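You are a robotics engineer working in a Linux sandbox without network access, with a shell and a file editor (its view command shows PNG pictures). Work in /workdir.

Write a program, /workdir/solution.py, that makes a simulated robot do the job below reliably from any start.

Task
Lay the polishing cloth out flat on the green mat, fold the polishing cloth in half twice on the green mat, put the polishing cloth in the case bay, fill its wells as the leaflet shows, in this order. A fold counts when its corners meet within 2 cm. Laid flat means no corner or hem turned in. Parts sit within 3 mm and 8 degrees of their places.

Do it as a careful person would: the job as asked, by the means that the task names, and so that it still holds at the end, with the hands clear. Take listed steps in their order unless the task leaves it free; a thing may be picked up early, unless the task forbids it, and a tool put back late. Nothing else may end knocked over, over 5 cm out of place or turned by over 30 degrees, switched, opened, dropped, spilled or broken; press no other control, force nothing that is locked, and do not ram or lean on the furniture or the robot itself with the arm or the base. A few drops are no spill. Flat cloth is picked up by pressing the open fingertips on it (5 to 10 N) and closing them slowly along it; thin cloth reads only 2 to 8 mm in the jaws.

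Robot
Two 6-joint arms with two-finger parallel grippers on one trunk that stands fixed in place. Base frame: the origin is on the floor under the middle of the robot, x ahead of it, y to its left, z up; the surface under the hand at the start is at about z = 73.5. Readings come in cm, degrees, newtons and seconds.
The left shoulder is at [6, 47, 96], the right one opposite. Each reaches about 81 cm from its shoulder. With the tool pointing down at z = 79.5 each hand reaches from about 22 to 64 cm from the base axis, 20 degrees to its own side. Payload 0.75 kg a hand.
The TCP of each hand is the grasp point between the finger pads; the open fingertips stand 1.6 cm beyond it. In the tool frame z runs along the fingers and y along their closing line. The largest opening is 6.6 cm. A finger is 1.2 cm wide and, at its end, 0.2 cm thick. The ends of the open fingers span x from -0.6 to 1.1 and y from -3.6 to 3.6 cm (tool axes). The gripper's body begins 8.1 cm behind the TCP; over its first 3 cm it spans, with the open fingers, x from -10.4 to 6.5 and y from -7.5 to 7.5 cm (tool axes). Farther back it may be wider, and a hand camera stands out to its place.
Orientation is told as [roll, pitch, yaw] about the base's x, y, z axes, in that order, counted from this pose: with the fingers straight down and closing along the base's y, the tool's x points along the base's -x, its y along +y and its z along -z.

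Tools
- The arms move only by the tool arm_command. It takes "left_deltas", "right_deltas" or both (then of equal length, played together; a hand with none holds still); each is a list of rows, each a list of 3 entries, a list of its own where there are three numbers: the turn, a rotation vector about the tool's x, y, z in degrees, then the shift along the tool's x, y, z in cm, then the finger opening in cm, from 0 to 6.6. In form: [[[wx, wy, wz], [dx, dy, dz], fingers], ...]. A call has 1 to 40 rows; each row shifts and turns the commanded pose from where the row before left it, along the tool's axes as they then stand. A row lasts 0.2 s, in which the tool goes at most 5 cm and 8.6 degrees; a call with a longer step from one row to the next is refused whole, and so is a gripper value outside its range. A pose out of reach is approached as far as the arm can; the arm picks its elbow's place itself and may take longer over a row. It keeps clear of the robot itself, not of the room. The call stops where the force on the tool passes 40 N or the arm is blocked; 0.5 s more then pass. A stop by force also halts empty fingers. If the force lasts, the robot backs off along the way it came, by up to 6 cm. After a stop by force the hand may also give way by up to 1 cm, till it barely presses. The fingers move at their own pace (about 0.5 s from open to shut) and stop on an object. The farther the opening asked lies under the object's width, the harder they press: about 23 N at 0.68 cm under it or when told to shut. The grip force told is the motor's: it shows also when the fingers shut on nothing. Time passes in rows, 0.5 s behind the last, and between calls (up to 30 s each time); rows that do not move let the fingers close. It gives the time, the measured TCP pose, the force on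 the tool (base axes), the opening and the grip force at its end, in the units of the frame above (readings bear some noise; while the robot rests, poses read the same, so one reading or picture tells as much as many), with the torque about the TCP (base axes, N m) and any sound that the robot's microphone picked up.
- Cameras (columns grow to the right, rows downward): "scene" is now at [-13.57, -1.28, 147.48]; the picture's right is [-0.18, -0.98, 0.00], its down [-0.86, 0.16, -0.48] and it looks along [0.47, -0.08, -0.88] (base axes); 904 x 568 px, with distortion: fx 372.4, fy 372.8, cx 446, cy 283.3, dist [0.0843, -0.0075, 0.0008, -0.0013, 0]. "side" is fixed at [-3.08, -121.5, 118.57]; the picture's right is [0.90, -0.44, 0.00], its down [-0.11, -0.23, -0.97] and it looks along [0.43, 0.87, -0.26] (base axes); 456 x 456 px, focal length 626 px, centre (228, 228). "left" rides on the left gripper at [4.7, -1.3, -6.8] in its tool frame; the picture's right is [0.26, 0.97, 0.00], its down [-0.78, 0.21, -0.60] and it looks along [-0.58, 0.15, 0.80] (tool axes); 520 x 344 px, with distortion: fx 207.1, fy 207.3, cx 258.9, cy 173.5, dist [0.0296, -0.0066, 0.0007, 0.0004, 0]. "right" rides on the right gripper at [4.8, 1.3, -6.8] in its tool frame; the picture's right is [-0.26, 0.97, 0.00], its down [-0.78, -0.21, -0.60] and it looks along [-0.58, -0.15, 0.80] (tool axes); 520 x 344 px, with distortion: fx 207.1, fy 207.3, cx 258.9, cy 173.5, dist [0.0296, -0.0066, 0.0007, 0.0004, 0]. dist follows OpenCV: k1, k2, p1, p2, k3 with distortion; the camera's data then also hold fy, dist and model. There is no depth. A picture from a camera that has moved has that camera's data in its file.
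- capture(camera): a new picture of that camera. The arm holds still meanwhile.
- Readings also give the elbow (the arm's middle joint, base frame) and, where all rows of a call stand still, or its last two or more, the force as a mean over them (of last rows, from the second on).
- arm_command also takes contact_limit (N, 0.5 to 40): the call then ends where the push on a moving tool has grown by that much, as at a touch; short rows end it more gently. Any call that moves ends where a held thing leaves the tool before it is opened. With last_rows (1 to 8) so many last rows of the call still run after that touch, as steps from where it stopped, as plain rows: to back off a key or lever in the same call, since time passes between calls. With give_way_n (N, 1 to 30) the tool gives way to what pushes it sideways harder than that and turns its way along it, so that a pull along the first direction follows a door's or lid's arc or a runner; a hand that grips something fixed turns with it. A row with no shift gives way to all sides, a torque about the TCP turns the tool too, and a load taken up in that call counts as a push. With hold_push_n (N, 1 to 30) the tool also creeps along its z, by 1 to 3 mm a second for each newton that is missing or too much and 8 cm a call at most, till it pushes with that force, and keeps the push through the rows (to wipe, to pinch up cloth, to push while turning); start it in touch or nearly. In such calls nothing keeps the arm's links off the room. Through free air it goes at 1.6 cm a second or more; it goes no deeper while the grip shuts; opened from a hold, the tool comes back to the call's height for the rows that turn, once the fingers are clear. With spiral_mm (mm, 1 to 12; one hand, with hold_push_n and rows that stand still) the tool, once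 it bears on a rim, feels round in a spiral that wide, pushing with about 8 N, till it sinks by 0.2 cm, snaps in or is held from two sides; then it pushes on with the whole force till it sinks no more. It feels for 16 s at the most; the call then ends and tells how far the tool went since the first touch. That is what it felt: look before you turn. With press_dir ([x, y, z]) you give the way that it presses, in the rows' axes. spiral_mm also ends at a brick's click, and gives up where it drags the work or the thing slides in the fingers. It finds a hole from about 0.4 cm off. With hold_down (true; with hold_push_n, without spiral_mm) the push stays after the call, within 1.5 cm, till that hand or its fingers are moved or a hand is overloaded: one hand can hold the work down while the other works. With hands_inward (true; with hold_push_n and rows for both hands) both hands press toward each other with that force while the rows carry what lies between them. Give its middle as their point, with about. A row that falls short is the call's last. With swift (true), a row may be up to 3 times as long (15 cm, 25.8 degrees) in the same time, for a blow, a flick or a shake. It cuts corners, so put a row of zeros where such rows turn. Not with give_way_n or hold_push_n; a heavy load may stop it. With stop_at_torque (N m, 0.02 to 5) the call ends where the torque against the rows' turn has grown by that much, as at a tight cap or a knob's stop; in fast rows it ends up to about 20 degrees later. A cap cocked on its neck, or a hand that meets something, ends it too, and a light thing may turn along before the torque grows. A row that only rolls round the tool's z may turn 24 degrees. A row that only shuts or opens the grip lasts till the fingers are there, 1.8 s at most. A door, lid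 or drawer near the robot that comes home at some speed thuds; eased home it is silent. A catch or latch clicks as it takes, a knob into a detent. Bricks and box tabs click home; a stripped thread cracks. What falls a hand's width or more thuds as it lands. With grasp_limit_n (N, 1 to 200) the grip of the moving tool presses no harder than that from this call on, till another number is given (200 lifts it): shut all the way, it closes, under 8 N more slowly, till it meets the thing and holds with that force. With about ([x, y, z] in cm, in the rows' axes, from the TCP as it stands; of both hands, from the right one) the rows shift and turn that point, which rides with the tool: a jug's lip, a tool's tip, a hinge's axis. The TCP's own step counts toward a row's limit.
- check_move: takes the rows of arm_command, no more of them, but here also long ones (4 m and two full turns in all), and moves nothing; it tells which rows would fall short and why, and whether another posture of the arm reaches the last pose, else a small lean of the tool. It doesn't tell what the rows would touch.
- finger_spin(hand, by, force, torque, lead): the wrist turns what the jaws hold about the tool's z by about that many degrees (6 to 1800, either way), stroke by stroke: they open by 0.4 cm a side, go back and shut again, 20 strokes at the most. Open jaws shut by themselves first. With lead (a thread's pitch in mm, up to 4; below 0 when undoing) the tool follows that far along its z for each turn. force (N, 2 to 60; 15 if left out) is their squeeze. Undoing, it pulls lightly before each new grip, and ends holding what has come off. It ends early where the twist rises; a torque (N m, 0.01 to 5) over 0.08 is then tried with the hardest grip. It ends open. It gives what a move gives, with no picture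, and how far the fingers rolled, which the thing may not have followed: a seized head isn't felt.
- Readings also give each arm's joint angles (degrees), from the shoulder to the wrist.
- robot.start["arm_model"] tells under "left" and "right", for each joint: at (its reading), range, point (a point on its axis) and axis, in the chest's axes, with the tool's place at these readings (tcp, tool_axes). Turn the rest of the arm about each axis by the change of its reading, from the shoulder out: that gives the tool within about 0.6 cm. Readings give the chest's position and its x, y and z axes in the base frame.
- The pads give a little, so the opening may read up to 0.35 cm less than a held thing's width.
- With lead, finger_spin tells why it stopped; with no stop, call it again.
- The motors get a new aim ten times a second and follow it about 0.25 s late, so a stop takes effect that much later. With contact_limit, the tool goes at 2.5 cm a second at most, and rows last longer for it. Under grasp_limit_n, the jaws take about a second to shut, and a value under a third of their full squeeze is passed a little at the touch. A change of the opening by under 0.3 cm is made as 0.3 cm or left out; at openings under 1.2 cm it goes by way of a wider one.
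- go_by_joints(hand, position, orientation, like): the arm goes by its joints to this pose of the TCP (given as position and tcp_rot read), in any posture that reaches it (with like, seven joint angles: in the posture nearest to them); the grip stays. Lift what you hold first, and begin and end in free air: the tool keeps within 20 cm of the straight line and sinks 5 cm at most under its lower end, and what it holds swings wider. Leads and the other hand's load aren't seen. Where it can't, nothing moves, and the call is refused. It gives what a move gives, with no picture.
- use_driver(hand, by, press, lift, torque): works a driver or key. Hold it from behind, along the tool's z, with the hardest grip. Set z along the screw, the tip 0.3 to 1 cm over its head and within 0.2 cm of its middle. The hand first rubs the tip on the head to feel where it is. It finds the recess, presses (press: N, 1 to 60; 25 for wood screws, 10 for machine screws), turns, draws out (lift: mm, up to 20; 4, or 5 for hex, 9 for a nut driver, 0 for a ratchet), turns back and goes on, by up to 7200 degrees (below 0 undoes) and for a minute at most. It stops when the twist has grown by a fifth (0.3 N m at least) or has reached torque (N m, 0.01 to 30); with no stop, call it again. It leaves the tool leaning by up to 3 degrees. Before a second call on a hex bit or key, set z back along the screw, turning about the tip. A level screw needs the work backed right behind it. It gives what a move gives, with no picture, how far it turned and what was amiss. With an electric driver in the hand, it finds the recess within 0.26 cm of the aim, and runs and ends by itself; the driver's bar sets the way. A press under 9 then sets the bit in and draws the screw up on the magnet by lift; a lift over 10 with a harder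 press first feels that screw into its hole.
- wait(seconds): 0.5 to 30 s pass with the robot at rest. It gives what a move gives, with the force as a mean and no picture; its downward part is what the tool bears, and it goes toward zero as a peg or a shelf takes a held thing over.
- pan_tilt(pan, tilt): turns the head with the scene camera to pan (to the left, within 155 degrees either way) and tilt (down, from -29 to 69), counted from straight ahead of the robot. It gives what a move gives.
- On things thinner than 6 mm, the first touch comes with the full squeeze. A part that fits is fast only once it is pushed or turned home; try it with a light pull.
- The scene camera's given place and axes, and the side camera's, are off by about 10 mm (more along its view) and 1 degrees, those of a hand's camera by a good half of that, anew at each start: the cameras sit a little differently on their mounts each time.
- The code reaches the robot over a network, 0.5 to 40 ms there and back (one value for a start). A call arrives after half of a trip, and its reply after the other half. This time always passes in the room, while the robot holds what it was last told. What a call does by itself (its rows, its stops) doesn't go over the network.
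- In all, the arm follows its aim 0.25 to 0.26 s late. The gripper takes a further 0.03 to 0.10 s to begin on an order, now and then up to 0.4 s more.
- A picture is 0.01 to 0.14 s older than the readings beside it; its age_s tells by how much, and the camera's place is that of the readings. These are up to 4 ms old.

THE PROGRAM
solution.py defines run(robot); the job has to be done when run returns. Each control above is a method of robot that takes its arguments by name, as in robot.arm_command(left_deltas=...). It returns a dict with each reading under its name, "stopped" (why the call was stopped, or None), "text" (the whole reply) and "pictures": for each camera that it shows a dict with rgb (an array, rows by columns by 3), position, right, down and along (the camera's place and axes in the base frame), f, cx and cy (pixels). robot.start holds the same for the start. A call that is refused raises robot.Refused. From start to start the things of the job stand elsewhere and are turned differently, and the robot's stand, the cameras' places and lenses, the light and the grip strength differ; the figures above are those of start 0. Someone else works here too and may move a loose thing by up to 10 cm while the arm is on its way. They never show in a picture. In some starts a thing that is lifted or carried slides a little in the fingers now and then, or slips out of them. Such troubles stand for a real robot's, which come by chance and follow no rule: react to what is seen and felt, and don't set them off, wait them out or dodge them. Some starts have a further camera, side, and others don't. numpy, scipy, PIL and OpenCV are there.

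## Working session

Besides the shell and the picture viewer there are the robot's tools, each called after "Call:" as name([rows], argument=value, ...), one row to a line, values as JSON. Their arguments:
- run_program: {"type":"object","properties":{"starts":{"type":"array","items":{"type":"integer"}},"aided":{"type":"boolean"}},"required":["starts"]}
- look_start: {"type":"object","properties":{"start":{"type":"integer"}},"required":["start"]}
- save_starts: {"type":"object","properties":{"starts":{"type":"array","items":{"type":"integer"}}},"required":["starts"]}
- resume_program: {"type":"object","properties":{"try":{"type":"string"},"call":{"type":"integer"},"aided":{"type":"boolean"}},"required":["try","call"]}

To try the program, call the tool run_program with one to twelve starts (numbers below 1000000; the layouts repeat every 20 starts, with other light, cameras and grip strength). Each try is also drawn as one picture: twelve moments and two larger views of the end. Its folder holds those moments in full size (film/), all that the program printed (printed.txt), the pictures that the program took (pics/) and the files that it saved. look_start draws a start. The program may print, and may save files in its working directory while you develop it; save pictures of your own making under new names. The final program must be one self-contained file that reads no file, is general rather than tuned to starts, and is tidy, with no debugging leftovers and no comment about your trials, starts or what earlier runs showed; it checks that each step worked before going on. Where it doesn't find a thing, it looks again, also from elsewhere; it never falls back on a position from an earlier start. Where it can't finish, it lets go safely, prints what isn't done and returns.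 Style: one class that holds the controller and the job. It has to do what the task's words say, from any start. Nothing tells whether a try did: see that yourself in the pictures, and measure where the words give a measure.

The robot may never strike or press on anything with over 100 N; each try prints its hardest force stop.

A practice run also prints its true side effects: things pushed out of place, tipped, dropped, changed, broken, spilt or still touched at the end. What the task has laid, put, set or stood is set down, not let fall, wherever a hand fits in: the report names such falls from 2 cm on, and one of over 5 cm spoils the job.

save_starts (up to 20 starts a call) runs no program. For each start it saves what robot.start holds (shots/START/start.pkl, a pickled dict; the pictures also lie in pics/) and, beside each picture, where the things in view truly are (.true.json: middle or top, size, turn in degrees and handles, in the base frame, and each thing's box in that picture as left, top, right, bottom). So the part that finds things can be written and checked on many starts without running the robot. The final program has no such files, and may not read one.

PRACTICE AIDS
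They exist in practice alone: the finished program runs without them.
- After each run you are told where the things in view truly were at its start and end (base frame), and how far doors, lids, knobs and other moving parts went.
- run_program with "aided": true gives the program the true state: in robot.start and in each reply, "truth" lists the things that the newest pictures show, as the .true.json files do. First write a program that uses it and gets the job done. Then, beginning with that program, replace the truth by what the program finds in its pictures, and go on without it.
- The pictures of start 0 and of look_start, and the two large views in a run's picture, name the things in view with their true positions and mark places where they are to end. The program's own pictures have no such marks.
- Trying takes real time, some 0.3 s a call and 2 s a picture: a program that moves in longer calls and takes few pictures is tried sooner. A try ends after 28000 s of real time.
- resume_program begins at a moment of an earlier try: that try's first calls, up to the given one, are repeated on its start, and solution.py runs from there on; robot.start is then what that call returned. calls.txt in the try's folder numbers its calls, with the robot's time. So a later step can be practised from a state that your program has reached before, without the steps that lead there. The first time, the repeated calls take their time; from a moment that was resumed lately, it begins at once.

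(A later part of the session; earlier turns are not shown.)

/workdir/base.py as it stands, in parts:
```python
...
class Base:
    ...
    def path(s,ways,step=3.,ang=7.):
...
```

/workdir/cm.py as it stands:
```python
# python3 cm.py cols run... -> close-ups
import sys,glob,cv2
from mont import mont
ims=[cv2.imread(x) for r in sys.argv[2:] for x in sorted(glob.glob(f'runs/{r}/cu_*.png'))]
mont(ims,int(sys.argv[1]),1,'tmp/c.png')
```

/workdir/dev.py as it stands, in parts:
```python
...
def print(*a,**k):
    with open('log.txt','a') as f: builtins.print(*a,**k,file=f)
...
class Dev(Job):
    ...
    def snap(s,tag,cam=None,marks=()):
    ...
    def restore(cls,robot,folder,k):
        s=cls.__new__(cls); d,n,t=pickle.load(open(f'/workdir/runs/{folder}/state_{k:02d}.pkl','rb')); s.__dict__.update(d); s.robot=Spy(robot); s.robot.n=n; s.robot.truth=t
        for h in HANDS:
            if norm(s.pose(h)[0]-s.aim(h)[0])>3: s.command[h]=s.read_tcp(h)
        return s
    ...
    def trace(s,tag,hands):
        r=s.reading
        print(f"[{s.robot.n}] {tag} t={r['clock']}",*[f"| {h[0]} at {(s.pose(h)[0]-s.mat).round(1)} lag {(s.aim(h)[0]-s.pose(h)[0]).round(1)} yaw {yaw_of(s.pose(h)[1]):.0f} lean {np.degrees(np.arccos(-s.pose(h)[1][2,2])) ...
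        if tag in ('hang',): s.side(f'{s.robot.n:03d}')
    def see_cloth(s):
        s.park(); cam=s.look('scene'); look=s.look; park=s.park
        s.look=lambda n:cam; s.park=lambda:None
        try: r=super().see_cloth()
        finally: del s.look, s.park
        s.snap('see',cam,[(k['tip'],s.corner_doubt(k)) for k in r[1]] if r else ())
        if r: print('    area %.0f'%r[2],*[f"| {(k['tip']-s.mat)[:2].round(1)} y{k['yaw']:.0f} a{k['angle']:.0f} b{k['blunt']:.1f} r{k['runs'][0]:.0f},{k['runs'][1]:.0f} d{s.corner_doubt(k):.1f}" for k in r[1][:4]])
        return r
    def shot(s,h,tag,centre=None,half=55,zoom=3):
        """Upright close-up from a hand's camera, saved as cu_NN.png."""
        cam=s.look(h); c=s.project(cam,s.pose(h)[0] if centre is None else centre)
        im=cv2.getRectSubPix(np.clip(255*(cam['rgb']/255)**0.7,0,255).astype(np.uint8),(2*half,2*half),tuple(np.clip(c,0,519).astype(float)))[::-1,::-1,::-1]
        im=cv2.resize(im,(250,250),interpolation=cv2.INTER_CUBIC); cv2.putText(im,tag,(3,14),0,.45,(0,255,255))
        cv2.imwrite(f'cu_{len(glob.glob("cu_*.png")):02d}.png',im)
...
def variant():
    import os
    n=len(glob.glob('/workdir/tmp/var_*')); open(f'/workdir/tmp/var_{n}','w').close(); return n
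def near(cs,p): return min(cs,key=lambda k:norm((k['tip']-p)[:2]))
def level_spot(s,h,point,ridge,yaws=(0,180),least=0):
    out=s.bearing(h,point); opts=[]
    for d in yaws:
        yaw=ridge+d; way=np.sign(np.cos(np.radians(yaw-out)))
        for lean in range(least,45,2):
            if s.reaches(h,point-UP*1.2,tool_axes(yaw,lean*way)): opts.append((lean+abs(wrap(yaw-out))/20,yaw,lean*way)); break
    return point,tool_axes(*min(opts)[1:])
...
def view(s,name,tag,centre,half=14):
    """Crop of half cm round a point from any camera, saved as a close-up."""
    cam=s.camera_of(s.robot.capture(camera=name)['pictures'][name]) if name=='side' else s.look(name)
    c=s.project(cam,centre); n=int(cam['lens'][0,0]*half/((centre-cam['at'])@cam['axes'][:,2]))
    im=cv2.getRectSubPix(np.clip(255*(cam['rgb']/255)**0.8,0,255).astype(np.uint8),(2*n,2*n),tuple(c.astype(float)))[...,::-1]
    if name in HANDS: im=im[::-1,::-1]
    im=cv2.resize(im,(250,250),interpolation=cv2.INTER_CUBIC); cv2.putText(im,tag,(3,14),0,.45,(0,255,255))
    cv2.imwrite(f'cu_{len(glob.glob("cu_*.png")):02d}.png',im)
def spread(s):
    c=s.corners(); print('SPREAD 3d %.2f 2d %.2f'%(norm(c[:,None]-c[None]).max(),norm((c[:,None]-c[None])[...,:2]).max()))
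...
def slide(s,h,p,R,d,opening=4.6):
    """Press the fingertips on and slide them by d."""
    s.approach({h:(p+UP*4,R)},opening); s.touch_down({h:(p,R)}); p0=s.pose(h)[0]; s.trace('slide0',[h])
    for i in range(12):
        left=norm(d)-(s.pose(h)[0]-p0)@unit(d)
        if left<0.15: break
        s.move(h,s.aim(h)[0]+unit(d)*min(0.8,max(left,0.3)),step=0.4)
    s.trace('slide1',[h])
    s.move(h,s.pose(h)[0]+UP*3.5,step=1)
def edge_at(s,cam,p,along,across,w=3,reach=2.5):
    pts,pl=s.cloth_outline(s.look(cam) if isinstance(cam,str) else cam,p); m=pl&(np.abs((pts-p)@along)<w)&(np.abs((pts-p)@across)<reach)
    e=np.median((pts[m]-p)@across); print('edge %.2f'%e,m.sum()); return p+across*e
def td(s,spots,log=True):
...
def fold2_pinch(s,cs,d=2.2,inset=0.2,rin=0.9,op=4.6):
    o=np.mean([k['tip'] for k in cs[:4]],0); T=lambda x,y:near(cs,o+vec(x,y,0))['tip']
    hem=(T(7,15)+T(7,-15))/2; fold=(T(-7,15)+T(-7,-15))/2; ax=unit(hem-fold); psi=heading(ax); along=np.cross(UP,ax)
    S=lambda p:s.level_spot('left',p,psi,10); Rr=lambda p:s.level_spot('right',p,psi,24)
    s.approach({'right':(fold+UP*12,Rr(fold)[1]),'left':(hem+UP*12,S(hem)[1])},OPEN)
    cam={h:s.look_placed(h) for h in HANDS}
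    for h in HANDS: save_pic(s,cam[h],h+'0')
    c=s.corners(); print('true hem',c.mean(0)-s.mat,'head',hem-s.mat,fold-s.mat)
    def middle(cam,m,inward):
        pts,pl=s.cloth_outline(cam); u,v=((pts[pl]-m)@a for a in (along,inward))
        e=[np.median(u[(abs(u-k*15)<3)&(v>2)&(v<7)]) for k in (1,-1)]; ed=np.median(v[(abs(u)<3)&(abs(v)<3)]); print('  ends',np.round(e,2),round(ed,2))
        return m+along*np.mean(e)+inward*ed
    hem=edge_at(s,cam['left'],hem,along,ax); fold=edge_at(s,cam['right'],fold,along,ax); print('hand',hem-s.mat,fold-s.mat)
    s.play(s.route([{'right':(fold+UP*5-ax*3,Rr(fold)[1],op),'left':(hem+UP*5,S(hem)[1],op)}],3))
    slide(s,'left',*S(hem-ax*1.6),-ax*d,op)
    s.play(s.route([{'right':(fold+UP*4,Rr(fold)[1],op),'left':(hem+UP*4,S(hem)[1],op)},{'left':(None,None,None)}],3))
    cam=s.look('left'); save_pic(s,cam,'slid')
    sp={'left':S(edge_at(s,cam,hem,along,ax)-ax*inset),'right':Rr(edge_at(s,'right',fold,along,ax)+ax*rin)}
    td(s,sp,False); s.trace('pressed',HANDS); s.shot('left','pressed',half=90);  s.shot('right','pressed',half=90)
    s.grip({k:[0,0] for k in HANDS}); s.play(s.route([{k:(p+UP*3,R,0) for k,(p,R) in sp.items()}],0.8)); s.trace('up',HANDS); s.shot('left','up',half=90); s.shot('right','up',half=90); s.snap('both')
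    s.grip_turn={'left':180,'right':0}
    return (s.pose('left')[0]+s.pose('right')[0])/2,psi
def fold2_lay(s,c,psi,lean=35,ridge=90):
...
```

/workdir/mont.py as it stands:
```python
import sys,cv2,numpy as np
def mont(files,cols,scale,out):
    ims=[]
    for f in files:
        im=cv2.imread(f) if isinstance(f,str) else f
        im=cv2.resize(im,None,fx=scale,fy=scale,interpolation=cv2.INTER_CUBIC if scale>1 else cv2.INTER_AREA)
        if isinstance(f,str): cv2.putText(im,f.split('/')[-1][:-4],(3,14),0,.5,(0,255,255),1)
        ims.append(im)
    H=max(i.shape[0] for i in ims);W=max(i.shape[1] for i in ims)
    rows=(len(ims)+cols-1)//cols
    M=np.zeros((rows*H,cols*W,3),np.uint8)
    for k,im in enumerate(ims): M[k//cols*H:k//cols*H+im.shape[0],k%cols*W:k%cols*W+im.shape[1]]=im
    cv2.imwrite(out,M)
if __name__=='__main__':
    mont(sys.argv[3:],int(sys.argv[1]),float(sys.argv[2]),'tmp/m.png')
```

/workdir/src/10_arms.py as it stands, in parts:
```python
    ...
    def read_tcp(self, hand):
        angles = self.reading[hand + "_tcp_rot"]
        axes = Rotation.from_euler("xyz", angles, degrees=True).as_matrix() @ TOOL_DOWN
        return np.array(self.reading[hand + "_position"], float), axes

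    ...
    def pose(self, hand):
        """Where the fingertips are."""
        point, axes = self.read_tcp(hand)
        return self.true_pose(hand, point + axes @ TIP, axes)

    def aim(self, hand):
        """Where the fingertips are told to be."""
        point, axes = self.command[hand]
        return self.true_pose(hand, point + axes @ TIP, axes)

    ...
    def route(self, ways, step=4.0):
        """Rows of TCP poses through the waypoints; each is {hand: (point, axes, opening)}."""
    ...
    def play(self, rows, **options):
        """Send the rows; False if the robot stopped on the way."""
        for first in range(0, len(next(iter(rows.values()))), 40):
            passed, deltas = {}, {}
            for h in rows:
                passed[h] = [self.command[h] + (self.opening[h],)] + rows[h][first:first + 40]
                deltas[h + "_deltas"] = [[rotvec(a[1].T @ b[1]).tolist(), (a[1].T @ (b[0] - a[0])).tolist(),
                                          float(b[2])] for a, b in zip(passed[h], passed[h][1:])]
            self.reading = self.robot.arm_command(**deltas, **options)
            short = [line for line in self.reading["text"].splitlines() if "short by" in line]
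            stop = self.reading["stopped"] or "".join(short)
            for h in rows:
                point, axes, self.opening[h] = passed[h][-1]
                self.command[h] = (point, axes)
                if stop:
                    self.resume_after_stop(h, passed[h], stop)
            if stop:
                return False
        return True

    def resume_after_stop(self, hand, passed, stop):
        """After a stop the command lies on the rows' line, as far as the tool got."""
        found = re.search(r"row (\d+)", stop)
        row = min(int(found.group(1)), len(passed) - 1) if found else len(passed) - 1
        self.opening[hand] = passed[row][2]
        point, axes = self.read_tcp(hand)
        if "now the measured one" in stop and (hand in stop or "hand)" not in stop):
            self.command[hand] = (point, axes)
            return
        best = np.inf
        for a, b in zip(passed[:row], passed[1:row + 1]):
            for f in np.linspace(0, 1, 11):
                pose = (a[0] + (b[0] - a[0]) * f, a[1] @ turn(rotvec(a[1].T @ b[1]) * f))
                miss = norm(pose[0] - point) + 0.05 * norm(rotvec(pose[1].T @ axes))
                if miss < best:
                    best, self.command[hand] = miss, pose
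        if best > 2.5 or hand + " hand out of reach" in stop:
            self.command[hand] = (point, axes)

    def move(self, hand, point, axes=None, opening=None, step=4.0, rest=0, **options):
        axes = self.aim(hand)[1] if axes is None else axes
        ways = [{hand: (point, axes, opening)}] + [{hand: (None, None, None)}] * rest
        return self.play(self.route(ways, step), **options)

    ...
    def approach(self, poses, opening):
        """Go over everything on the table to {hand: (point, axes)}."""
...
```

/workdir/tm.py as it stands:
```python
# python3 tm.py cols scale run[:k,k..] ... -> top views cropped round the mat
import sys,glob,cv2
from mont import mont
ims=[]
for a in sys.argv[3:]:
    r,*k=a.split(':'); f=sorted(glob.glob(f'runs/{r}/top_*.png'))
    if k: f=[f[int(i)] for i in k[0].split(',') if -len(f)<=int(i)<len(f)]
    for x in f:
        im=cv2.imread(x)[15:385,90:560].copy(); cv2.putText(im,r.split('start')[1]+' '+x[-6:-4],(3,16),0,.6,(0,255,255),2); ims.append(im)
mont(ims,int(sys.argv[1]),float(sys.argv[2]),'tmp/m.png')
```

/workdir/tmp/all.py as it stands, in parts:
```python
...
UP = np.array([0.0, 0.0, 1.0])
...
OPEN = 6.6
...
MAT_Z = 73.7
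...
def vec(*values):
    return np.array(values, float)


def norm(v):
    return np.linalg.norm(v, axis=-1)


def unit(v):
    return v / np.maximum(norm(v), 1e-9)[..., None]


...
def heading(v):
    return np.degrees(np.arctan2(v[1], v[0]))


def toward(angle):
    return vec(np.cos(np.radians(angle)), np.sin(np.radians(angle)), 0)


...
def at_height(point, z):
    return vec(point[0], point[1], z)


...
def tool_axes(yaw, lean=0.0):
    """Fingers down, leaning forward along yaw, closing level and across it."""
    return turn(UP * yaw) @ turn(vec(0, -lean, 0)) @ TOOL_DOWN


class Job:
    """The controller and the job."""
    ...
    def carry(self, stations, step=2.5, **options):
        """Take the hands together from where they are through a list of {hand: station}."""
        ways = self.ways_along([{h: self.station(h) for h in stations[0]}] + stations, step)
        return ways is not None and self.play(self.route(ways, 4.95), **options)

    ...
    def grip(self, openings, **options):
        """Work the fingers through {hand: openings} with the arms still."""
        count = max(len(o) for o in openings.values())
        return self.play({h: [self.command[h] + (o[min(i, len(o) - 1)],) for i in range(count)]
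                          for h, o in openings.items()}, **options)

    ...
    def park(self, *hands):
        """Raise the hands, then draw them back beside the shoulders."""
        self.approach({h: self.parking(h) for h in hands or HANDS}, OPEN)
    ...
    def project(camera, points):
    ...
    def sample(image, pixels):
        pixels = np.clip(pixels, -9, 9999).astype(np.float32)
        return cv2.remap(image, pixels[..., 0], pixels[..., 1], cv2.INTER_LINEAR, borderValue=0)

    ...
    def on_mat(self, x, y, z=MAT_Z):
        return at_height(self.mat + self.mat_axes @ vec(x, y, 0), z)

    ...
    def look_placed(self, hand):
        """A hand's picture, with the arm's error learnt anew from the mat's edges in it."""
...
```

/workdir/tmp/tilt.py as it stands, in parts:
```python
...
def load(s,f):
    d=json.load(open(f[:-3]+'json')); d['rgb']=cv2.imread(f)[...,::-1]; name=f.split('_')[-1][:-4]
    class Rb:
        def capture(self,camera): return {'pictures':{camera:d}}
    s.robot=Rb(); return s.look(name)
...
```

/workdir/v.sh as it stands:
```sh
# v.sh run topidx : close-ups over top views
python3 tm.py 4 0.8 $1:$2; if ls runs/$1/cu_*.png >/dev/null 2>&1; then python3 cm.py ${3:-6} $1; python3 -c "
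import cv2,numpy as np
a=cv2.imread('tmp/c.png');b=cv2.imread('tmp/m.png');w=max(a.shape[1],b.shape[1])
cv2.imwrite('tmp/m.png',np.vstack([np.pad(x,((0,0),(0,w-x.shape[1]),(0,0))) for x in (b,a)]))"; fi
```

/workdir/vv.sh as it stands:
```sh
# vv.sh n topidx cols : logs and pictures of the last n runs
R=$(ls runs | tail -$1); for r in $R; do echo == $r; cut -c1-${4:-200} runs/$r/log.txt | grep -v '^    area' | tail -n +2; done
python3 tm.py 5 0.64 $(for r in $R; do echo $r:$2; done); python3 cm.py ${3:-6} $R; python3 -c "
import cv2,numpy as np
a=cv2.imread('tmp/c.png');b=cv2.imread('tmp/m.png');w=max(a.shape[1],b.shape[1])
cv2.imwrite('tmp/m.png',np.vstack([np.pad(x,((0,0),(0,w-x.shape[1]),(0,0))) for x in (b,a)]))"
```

```bash
cd /workdir; r=$(ls runs | tail -1); cut -c1-260 runs/$r/log.txt; sh v.sh $r -4,-3,-2,-1 7
```

```text
[149] SNAP 9 see t=203.5 [[-3.9, 12.1, 0.2], [-3.8, -17.4, 0.1], [-3.7, -17.8, 0.9], [-4.1, 11.7, 1.0]] top 74.7 open 0.52
    area 452 | [ -3.2 -17.9] y135 a91 b0.0 r32,16 d0.1 | [-18.3 -18. ] y44 a87 b0.4 r17,32 d0.4 | [-3.1 12.3] y-135 a83 b0.6 r17,32 d0.9 | [-18.7  11.9] y-43 a87 b0.7 r32,17 d0.9
true hem [-3.87 -2.85  0.55] head [-3.16 -2.8   0.1 ] [-18.51  -3.07   0.1 ]
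edge -0.38 30
edge 0.13 5
hand [-3.54 -2.81  0.1 ] [-18.38  -3.07   0.1 ]
[162] slide0 t=215.9 | l at [-5.2 -3.   0.4] lag [-0.2  0.  -1. ] yaw 1 lean 10 F [-11.8, 13.7, 10.9] op 4.58 gf 0.3
  [165] TEXT left hand out of reach, approached as far as the arm can: row 2 (row 2: the arm would meet the other arm; short by 0.3 cm and 0.0 degrees)
  [166] TEXT left hand out of reach, approached as far as the arm can: row 1 (row 1: the arm would meet the other arm; short by 0.4 cm and 0.0 degrees)
  [167] TEXT left hand out of reach, approached as far as the arm can: row 1 (row 1: the arm would meet the other arm; short by 0.4 cm and 0.0 degrees)
  [168] TEXT left hand out of reach, approached as far as the arm can: row 1 (row 1: the arm would meet the other arm; short by 0.4 cm and 0.0 degrees)
  [169] TEXT left hand out of reach, approached as far as the arm can: row 1 (row 1: the arm would meet the other arm; short by 0.4 cm and 0.0 degrees)
[172] slide1 t=224.2 | l at [-7.3 -2.7  0.4] lag [-0.3 -0.3  0. ] yaw 1 lean 12 F [12.3, -9.5, 5.2] op 4.58 gf 0.0
edge -0.26 28
edge -0.36 30
[184] pressed t=232.9 | l at [-3.9 -2.8  0.3] lag [ 1.7  0.7 -0. ] yaw 1 lean 10 F [-13.7, 12.5, 10.3] op 4.58 gf 0.6 | r at [-17.7  -2.9   0.5] lag [-0.6  0.3 -0.6] yaw 1 lean 25 F [-6.1, -16.6, 12.1] op 4.61 gf 0.2
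[188] up t=240.8 | l at [-5.4 -2.6  1. ] lag [ 1.4 -0.2  2.2] yaw 1 lean 9 F [13.5, -14.7, -5.7] op 0.26 gf 8.0 | r at [-17.8  -3.2   2. ] lag [-0.1  0.2  1.3] yaw 1 lean 24 F [4.4, 15.5, -5.6] op 0.21 gf 14.1
[191] SNAP 10 both t=240.8 [[-4.0, 10.2, 0.7], [-3.5, -15.2, 0.1], [-3.8, -15.5, 0.5], [-5.1, 9.4, 0.9]] top 77.3 open 0.44
[192] lifted t=243.7 | l at [-5.1 -2.8 15. ] lag [ 1.1 -0.   2.2] yaw 1 lean 8 F [-2.9, 3.4, -4.6] op 0.26 gf 7.9 | r at [-17.7  -3.4  15.6] lag [-0.1  0.3  1.7] yaw 1 lean 24 F [-0.9, -2.2, -4.5] op 0.21 gf 14.1
True
gap 12.43986455550516 span 13.013653495854328
[198] SNAP 11 hung t=250.3 [[-5.2, -0.6, 1.8], [-3.2, -1.8, 2.3], [-1.9, -1.3, 2.9], [-6.1, -3.0, 2.0]] top 90.5 open 0.1
True
[200] laid t=253.6 | l at [-16.3  -0.4   0.6] lag [1.3 0.3 0.7] yaw 88 lean 20 F [4.4, -6.3, -1.0] op 0.26 gf 7.7 | r at [-14.5 -12.7   1.8] lag [-0.6 -0.3 -0.5] yaw 91 lean 22 F [1.2, 1.5, 3.0] op 0.21 gf 14.6
[202] SNAP 12 laid t=253.6 [[-3.9, 2.0, 0.3], [-4.2, 1.7, 0.4], [-6.1, 2.9, 0.6], [-2.8, -2.8, 0.1]] top 77.3 open 0.24
[206] SNAP 13 see t=262.2 [[-4.0, 2.0, 0.3], [-4.2, 1.7, 0.5], [-6.3, 2.8, 0.5], [-2.8, -2.8, 0.1]] top 76.7 open 0.25
    area 218 | [-18.1  -0.8] y-33 a86 b0.5 r8,16 d0.6 | [-14.7 -14.3] y52 a104 b0.5 r14,6 d1.3 | [  0.7 -11.2] y174 a98 b0.3 r5,4 d1.3 | [-3.2  1.4] y-141 a118 b0.2 r4,11 d1.7
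SPREAD 3d 6.62 2d 6.60
```

View /workdir/tmp/m.png

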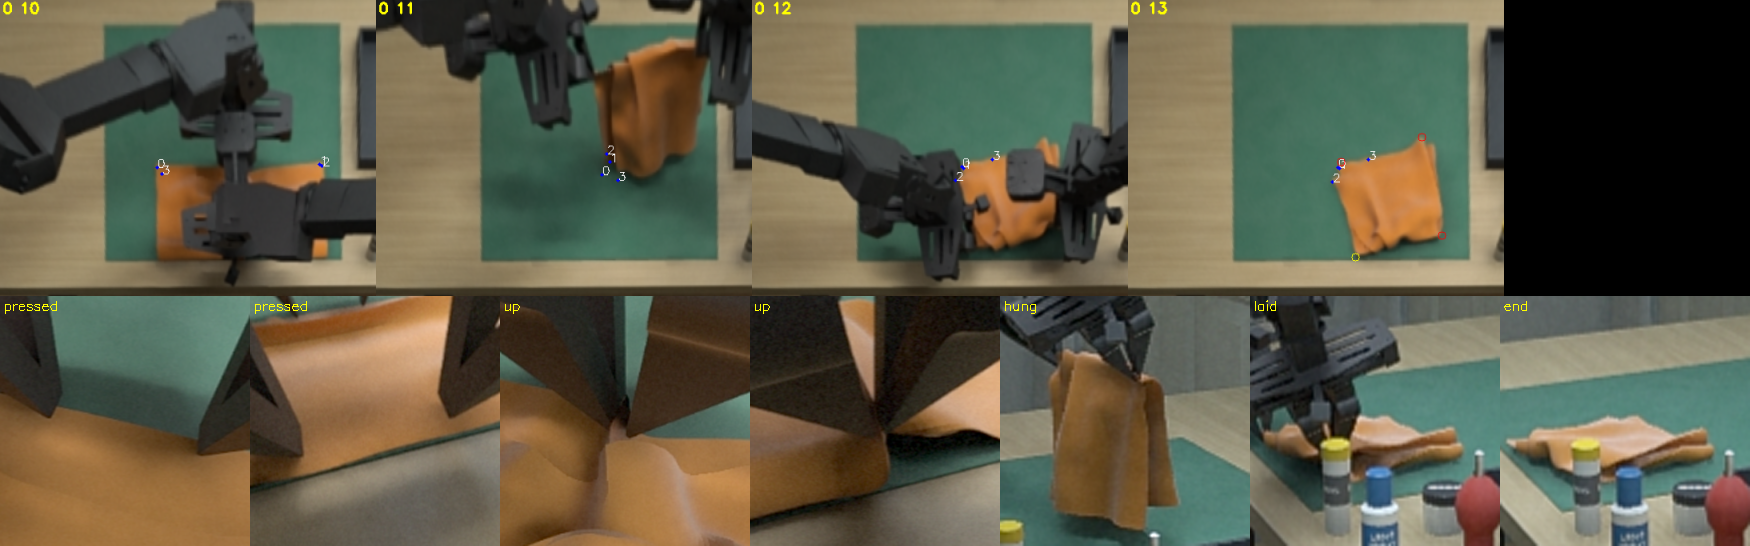

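```bash
cd /workdir; cat > tmp/e.py <<'EOF'
import sys; sys.path.insert(0,'/workdir')
from dev import *
import builtins
out=[]
for f in sys.argv[1:]:
    cam,mat,ax,c,op=pickle.load(open(f,'rb')); cam['rgb']=cam['rgb'].astype(np.float32)
    hem=c.mean(0); hem[2]=MAT_Z+0.1
    X=np.stack(np.meshgrid(hem[0]+np.arange(3,-6,-0.03),hem[1]+np.arange(7,-7,-0.03),[hem[2]],indexing='ij'),-1)[:,:,0]
    im=Job.sample(cam['rgb'],Job.project(cam,X)); g=np.log(im[...,0]+5); hp=g-cv2.GaussianBlur(g,(0,0),12)
    e=np.clip(128+hp*1500,0,255).astype(np.uint8)
    raw=cv2.resize(cam['rgb'][::-1,::-1,::-1].astype(np.uint8),(453,300))
    out.append(np.hstack([raw,np.clip(im,0,255).astype(np.uint8)[...,::-1],cv2.cvtColor(e,cv2.COLOR_GRAY2BGR)]))
cv2.imwrite('tmp/m.png',np.vstack(out))
EOF
python3 tmp/e.py runs/052_start0/pic_slid.pkl runs/052_start0/pic_left0.pkl runs/052_start0/pic_right0.pkl
```

```text
(no output)
```

View /workdir/tmp/m.png

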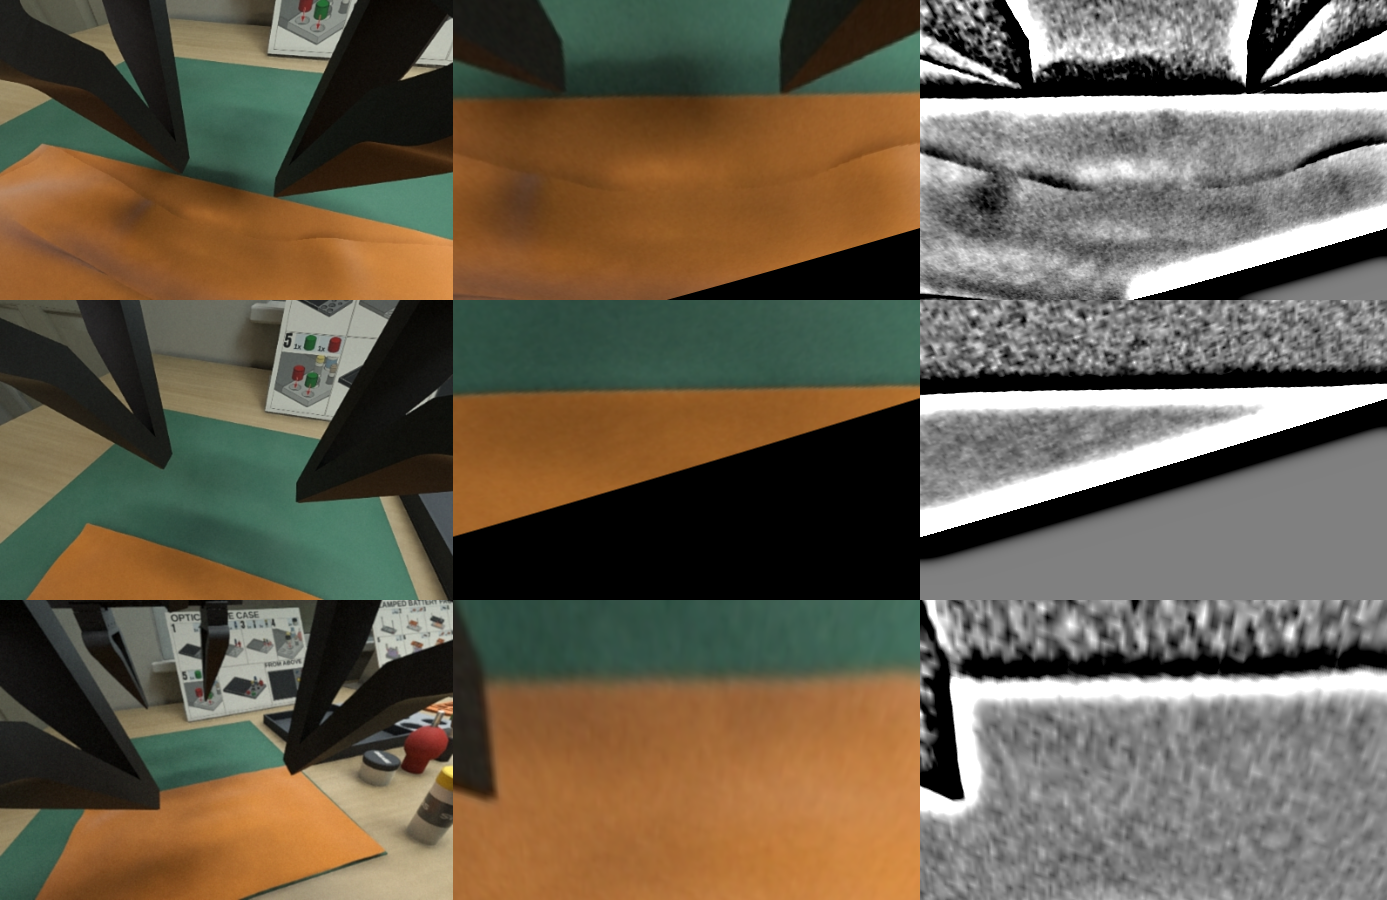

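```bash
cd /workdir; rm -f tmp/var_*; python3 - <<'EOF'
s=open('src/10_arms.py').read()
s=s.replace('''            self.reading = self.robot.arm_command(**deltas, **options)
''','''            lags = {h: self.command[h][0] - self.read_tcp(h)[0] for h in rows}
            self.reading = self.robot.arm_command(**deltas, **options)
''').replace("self.resume_after_stop(h, passed[h], stop)","self.resume_after_stop(h, passed[h], stop, lags[h])")
s=s.replace("def resume_after_stop(self, hand, passed, stop):","def resume_after_stop(self, hand, passed, stop, lag):")
s=s.replace('''        if best > 2.5 or hand + " hand out of reach" in stop:
            self.command[hand] = (point, axes)
''','''        if best > 2.5 or hand + " hand out of reach" in stop:
            self.command[hand] = (point + lag, axes)
''')
open('src/10_arms.py','w').write(s)
s=open('dev.py').read()
s=s.replace("s.trace('slide1',[h])\n    s.move(h,s.pose(h)[0]+UP*3.5,step=1)","s.trace('slide1',[h])\n    q=s.pose(h)[0]; s.play(s.route([{h:(at_height(q,s.aim(h)[0][2]),R,None)},{h:(q+UP*3.5,R,None)}],0.8)); s.trace('slide2',[h])")
s=s.replace("    s.play(s.route([{'right':(fold+UP*5-ax*3,Rr(fold)[1],op),'left':(hem+UP*5,S(hem)[1],op)}],3))","    s.play(s.route([{'right':(fold+UP*10-ax*7,Rr(fold)[1],op),'left':(hem+UP*5,S(hem)[1],op)}],3))")
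s=s.replace("s.approach({'right':(fold+UP*12,Rr(fold)[1]),'left':(hem+UP*12,S(hem)[1])},OPEN)","s.approach({'right':(fold+UP*12-ax*7,Rr(fold)[1]),'left':(hem+UP*12-ax*3,S(hem)[1])},OPEN)")
open('dev.py','w').write(s)
EOF
cat > solution.py <<'EOF'
import sys; sys.path.insert(0,'/workdir')
from dev import *
from dev import print
def run(robot):
    s=Dev.restore(robot,'050_start0',8); v=variant()
    o,cs,A=s.see_cloth()
    c,psi=fold2_pinch(s,cs,d=(1.0,1.4)[v],inset=0.05)
    fold2_lay(s,c,psi)
EOF
```

```text
(no output)
```

Call:
resume_program(try="050_start0", call=147, aided=true)

```text
start 0: the program ran to its end; ended at 260 s after 54 calls; force stops 0; side effects: none; picture: runs/053_start0/film.png
truly, at the start (base frame, cm): polishing cloth middle [51.6, 38.3, 74.9], its own corners [[55.9, 45.3, 72.0], [48.5, 39.7, 73.6], [42.5, 30.1, 73.6], [62.6, 35.6, 73.6]], 27% lying open; green mat top [51.0, 6.0, 73.7], turned -90.0 degrees; case bay top [56.5, -25.0, 73.9], turned -90.0 degrees; lens spray middle [32.7, -27.9, 77.9], turned 76.0 degrees; dust blower middle [41.3, -27.2, 77.9], turned -83.0 degrees; swab tube middle [33.1, -17.2, 77.3], turned -169.0 degrees; dusting brush middle [42.0, -33.4, 77.1], turned -109.0 degrees; grease pot middle [41.3, -20.6, 75.3], turned 159.0 degrees; colour filter middle [36.6, -38.0, 75.1], turned -121.0 degrees; colour filter middle [49.2, -49.6, 75.1], turned 172.0 degrees; optics care case middle [56.5, -30.0, 74.7], turned -90.0 degrees; narrow copper plate middle [37.0, -49.5, 74.9], turned -90.0 degrees; wide copper plate middle [37.0, -54.5, 74.9], turned -90.0 degrees; plate rest middle [37.0, -58.5, 74.1], turned 0.0 degrees; wide copper plate middle [37.0, -61.3, 74.9], turned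 -90.0 degrees; lower cell frame middle [47.0, -60.0, 74.1], turned -90.0 degrees
truly, at the end (base frame, cm): polishing cloth middle [42.4, -0.7, 74.2], its own corners [[48.2, 8.1, 74.1], [48.8, 6.6, 74.1], [49.1, 6.7, 74.6], [48.7, 5.1, 73.8]], 26% lying open; green mat top [51.0, 6.0, 73.7], turned -90.0 degrees; case bay top [56.5, -25.0, 73.9], turned -90.0 degrees; lens spray middle [32.7, -27.9, 77.9], turned 76.0 degrees; dust blower middle [41.3, -27.2, 77.9], turned -83.0 degrees; swab tube middle [33.1, -17.2, 77.3], turned -169.0 degrees; dusting brush middle [42.0, -33.4, 77.1], turned -109.0 degrees; grease pot middle [41.3, -20.6, 75.3], turned 159.0 degrees; colour filter middle [36.6, -38.0, 75.1], turned -121.0 degrees; colour filter middle [49.2, -49.6, 75.1], turned 172.0 degrees; narrow copper plate middle [37.0, -49.5, 74.9], turned -90.0 degrees; wide copper plate middle [37.0, -54.5, 74.9], turned -90.0 degrees; plate rest middle [37.0, -58.5, 74.1], turned 0.0 degrees; wide copper plate middle [37.0, -61.3, 74.9], turned -90.0 degrees; narrow copper plate middle [37.0, -66.7, 74.9], turned -90.0 degrees; lower cell frame middle [47.0, -60.0, 74.1], turned -90.0 degrees
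```

Call:
resume_program(try="050_start0", call=147, aided=true)

```text
start 0: the program ran to its end; ended at 262 s after 52 calls; force stops 0; side effects: none; picture: runs/054_start0/film.png
truly, at the start (base frame, cm): polishing cloth middle [51.6, 38.3, 74.9], its own corners [[55.9, 45.3, 72.0], [48.5, 39.7, 73.6], [42.5, 30.1, 73.6], [62.6, 35.6, 73.6]], 27% lying open; green mat top [51.0, 6.0, 73.7], turned -90.0 degrees; case bay top [56.5, -25.0, 73.9], turned -90.0 degrees; lens spray middle [32.7, -27.9, 77.9], turned 76.0 degrees; dust blower middle [41.3, -27.2, 77.9], turned -83.0 degrees; swab tube middle [33.1, -17.2, 77.3], turned -169.0 degrees; dusting brush middle [42.0, -33.4, 77.1], turned -109.0 degrees; grease pot middle [41.3, -20.6, 75.3], turned 159.0 degrees; colour filter middle [36.6, -38.0, 75.1], turned -121.0 degrees; colour filter middle [49.2, -49.6, 75.1], turned 172.0 degrees; optics care case middle [56.5, -30.0, 74.7], turned -90.0 degrees; narrow copper plate middle [37.0, -49.5, 74.9], turned -90.0 degrees; wide copper plate middle [37.0, -54.5, 74.9], turned -90.0 degrees; plate rest middle [37.0, -58.5, 74.1], turned 0.0 degrees; wide copper plate middle [37.0, -61.3, 74.9], turned -90.0 degrees; lower cell frame middle [47.0, -60.0, 74.1], turned -90.0 degrees
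truly, at the end (base frame, cm): polishing cloth middle [42.4, -0.7, 74.2], its own corners [[49.0, 6.7, 74.1], [48.4, 7.0, 74.0], [48.7, 7.2, 74.4], [48.8, 5.9, 73.8]], 26% lying open; green mat top [51.0, 6.0, 73.7], turned -90.0 degrees; case bay top [56.5, -25.0, 73.9], turned -90.0 degrees; lens spray middle [32.7, -27.9, 77.9], turned 76.0 degrees; dust blower middle [41.3, -27.2, 77.9], turned -83.0 degrees; swab tube middle [33.1, -17.2, 77.3], turned -169.0 degrees; dusting brush middle [42.0, -33.4, 77.1], turned -109.0 degrees; grease pot middle [41.3, -20.6, 75.3], turned 159.0 degrees; colour filter middle [36.6, -38.0, 75.1], turned -121.0 degrees; colour filter middle [49.2, -49.6, 75.1], turned 172.0 degrees; narrow copper plate middle [37.0, -49.5, 74.9], turned -90.0 degrees; wide copper plate middle [37.0, -54.5, 74.9], turned -90.0 degrees; plate rest middle [37.0, -58.5, 74.1], turned 0.0 degrees; wide copper plate middle [37.0, -61.3, 74.9], turned -90.0 degrees; narrow copper plate middle [37.0, -66.7, 74.9], turned -90.0 degrees; lower cell frame middle [47.0, -60.0, 74.1], turned -90.0 degrees
```

```bash
cd /workdir; python3 tmp/e.py $(for r in $(ls runs | tail -2); do echo runs/$r/pic_slid.pkl; done); cp tmp/m.png tmp/e.png; sh vv.sh 2 -4,-3,-1 7 230 | grep -v '^edge\|^hand\|^true'; python3 -c "
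import cv2,numpy as np
a=cv2.resize(cv2.imread('tmp/e.png')[:,453:],None,fx=.6,fy=.6);b=cv2.imread('tmp/m.png');b[237:474,602:602+a.shape[1]]=cv2.resize(a,(a.shape[1],237));cv2.imwrite('tmp/m.png',b)"
```

```text
== 053_start0
[162] slide0 t=216.2 | l at [-5.  -3.1  0.4] lag [-0.1  0.1 -1. ] yaw 1 lean 10 F [-12.0, 12.4, 11.1] op 4.58 gf 0.2
[166] slide1 t=219.8 | l at [-6.  -2.8  0.4] lag [-1.8 -0.3 -1. ] yaw 1 lean 12 F [11.7, -10.2, 4.8] op 4.56 gf 0.0
[167] slide2 t=222.1 | l at [-6.3 -2.5  2.5] lag [ 0.4 -0.3  1.4] yaw 1 lean 9 F [3.6, -6.8, -5.7] op 4.58 gf 0.0
[178] pressed t=230.2 | l at [-3.5 -3.2  0.3] lag [-0.3  0.4 -1.2] yaw 1 lean 11 F [3.0, -2.8, 10.7] op 4.64 gf 1.5 | r at [-17.6  -3.1   0.6] lag [-0.3 -0.2 -0.9] yaw 1 lean 24 F [-4.9, -12.1, 11.3] op 4.51 gf 0.1
[182] up t=238.2 | l at [-3.8 -2.5  2. ] lag [-0.1 -0.3  1.2] yaw 1 lean 10 F [13.7, -15.9, -4.6] op 0.27 gf 2.8 | r at [-17.5  -3.6   1.8] lag [-0.2  0.5  1.5] yaw 1 lean 24 F [2.1, 7.6, -5.1] op 0.19 gf 22.5
[185] SNAP 10 both t=238.2 [[-4.2, 10.4, 0.5], [-3.5, -15.6, 0.2], [-3.5, -15.7, 0.7], [-5.3, 10.0, 1.1]] top 77.6 open 0.45
[186] lifted t=240.9 | l at [-3.9 -2.5 15.9] lag [ 0.  -0.3  1.3] yaw 1 lean 9 F [-5.9, 5.6, -4.4] op 0.27 gf 2.4 | r at [-17.5  -3.6  15.5] lag [-0.2  0.5  1.8] yaw 1 lean 24 F [-0.6, 0.1, -5.7] op 0.19 gf 23.3
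True
gap 13.764393070921887 span 14.256233388760062
[192] SNAP 11 hung t=247.4 [[-3.4, 0.6, 2.4], [-1.7, -1.4, 2.5], [-1.2, -1.4, 3.1], [-3.9, -1.7, 2.3]] top 90.8 open 0.08
True
[194] laid t=250.5 | l at [-14.7   0.6   1.1] lag [-0.3 -0.   0.2] yaw 89 lean 21 F [5.3, -7.5, -4.6] op 0.14 gf 22.8 | r at [-14.3 -13.3   2. ] lag [-0.7 -0.3 -0.7] yaw 90 lean 22 F [3.2, 1.7, 3.6] op 0.19 gf 23.6
[196] SNAP 12 laid t=250.5 [[-2.6, 2.0, 0.3], [-1.9, 0.5, 0.3], [-1.4, 0.6, 0.7], [-2.1, -1.0, 0.1]] top 76.5 open 0.25
[200] SNAP 13 see t=259.4 [[-2.8, 2.1, 0.4], [-2.2, 0.6, 0.4], [-1.9, 0.7, 0.9], [-2.3, -0.9, 0.1]] top 76.0 open 0.26
SPREAD 3d 3.06 2d 3.04
== 054_start0
[161] slide0 t=215.5 | l at [-5.1 -2.9  0.4] lag [-0.4  0.  -1. ] yaw 1 lean 10 F [-7.6, 9.6, 9.5] op 4.58 gf 0.2
[165] slide1 t=219.3 | l at [-6.4 -2.6  0.4] lag [-1.9 -0.4 -1. ] yaw 1 lean 12 F [12.3, -8.7, 5.8] op 4.56 gf 0.1
[166] slide2 t=221.6 | l at [-6.9 -2.2  2.4] lag [ 0.5 -0.5  1.5] yaw 1 lean 9 F [-0.8, -0.4, -5.0] op 4.58 gf 0.0
[176] pressed t=229.2 | l at [-3.8 -2.7  0.3] lag [-0.4 -0.  -1. ] yaw 1 lean 10 F [-10.5, 11.7, 11.2] op 4.56 gf 0.0 | r at [-17.7  -3.    0.5] lag [-0.3  0.1 -0.5] yaw 1 lean 24 F [-7.0, -14.9, 10.0] op 4.53 gf 0.0
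[180] up t=236.5 | l at [-4.5 -2.5  1.5] lag [ 0.6 -0.3  1.7] yaw 1 lean 9 F [-0.7, 0.3, -5.4] op 0.29 gf 2.9 | r at [-17.6  -3.4   2. ] lag [-0.2  0.3  1.3] yaw 1 lean 25 F [4.9, 15.1, -6.3] op 0.22 gf 6.9
[183] SNAP 10 both t=236.5 [[-4.0, 10.2, 0.7], [-3.6, -15.4, 0.1], [-3.7, -15.7, 0.6], [-5.0, 10.2, 1.2]] top 77.3 open 0.44
[184] lifted t=239.2 | l at [-4.1 -2.7 16.4] lag [ 0.3 -0.1  0.7] yaw 1 lean 10 F [-10.0, 9.1, -3.7] op 0.29 gf 3.4 | r at [-17.5  -3.5  15.5] lag [-0.3  0.4  1.8] yaw 1 lean 24 F [0.3, -1.0, -6.3] op 0.22 gf 6.8
True
gap 13.14142434432162 span 13.701675888617421
[190] SNAP 11 hung t=245.7 [[-3.5, -0.7, 2.4], [-2.3, -0.3, 3.2], [-1.7, -0.3, 3.2], [-3.9, -1.7, 2.7]] top 91.2 open 0.09
True
[192] laid t=248.8 | l at [-14.7   0.3   1.2] lag [-0.3 -0.   0.1] yaw 89 lean 21 F [4.8, -6.4, -2.4] op 0.27 gf 2.6 | r at [-14.3 -13.    1.8] lag [-0.7 -0.3 -0.5] yaw 91 lean 22 F [1.9, 3.7, 2.1] op 0.22 gf 6.7
[194] SNAP 12 laid t=248.8 [[-2.0, 0.6, 0.3], [-2.5, 1.1, 0.3], [-2.1, 1.2, 0.8], [-2.2, -0.1, 0.1]] top 76.9 open 0.24
[198] SNAP 13 see t=262.1 [[-2.0, 0.7, 0.4], [-2.6, 1.0, 0.3], [-2.3, 1.2, 0.7], [-2.2, -0.1, 0.1]] top 75.9 open 0.26
SPREAD 3d 1.44 2d 1.30
```

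View /workdir/tmp/m.png

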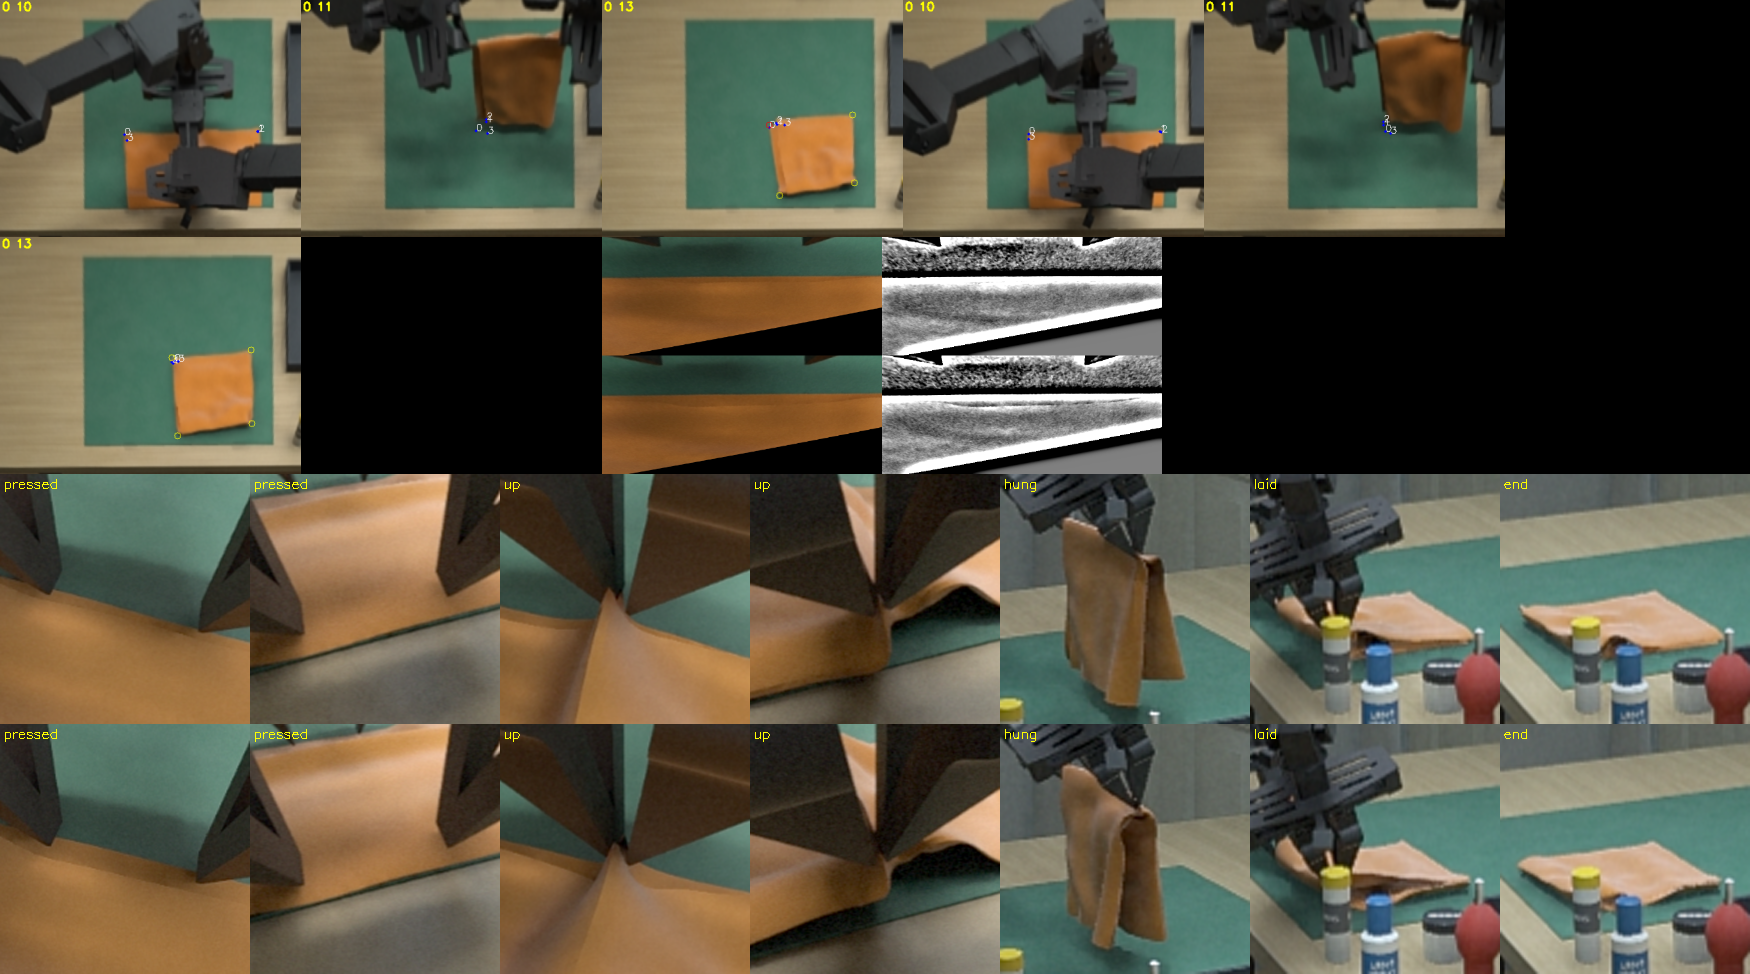

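```bash
cd /workdir; rm -f tmp/var_*; cat > solution.py <<'EOF'
import sys; sys.path.insert(0,'/workdir')
from dev import *
from dev import print
def run(robot):
    s=Dev.restore(robot,'054_start0',13); v=variant(); h='right'
    o,cs,A=s.see_cloth(); ctr=at_height(o.mean(0),MAT_Z); T=lambda x,y:near(cs,ctr+vec(x,y,0))['tip']
    a,b=T(-7,7),T(-7,-7); along=unit(a-b); inw=np.cross(along,UP); m=(a+b)/2; yaw=heading(along)
    s.approach({h:(m+UP*7,tool_axes(yaw))},5.6)
    m=edge_at(s,s.look_placed(h),m,along,inw); p,R=s.level_spot(h,m+inw*1.4,yaw)
    s.approach({h:(p+UP*4.5,R)},5.6); td(s,{h:(p+UP*0.15,R)},False); s.trace('pressed',[h]); s.shot(h,'pressed',half=110)
    s.grip({h:[0,0]}); s.move(h,p+UP*2.5,R,0,step=0.8,rest=1); s.trace('up',[h]); s.shot(h,'up',half=110); s.snap('up'); spread(s)
    bay=s.on_mat(5.5,-31); Z=lambda q,z:at_height(q,MAT_Z+z)
    if v==0:
        s.carry([{h:(Z(p+inw*3,10),yaw,0)},{h:(Z(p+inw*7,17),yaw,0)}],2); s.snap('hung'); view(s,'side','hung',Z(p+inw*7,9),12); spread(s)
        Q=bay-vec(6.5,0,0); n=vec(-1,0,0)
        print(s.carry([{h:(Z(s.on_mat(3,-10),20),90,20)},{h:(Z(Q-n*17,19),90,20)}],2)); s.robot.wait(seconds=1)
        print(s.carry([{h:(Z(Q-n*17,13),90,20)},{h:(Z(Q-n*11,8),90,20)},{h:(Z(Q-n*5,4),90,20)},{h:(Z(Q,1.5),90,10)}],2))
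    else:
        c1=s.on_mat(4,-6); st=[]
        for f in np.linspace(0,1,7)[1:]:
            st.append({h:(Z(ctr+(c1-ctr)*f-toward(heading(inw)*(1-f)+90*f)*norm(p-ctr),2.0),yaw*(1-f)+180*f,0)})
        print(s.carry(st,1.5)); s.snap('turned'); spread(s); view(s,'side','turned',c1,12)
        Q=bay-vec(0,6.5,0)
        print(s.carry([{h:(Z(s.on_mat(5.5,-18),4.5),180,0)},{h:(Z(Q+vec(0,5,0),4.5),180,0)},{h:(Z(Q,1.8),180,0)}],1.5))
    s.trace('laid',[h]); s.snap('laid'); view(s,'side','laid',bay,12)
    s.grip({h:[1.5,3,3]}); s.move(h,s.aim(h)[0]+UP*7,step=1.5)
    s.park(); s.snap('end'); spread(s); view(s,'side','end',bay,12); view(s,'scene','end',bay,14)
EOF
sed -i 's/\[15:385,90:560\]/[15:385,220:690]/' tm.py
```

```text
(no output)
```

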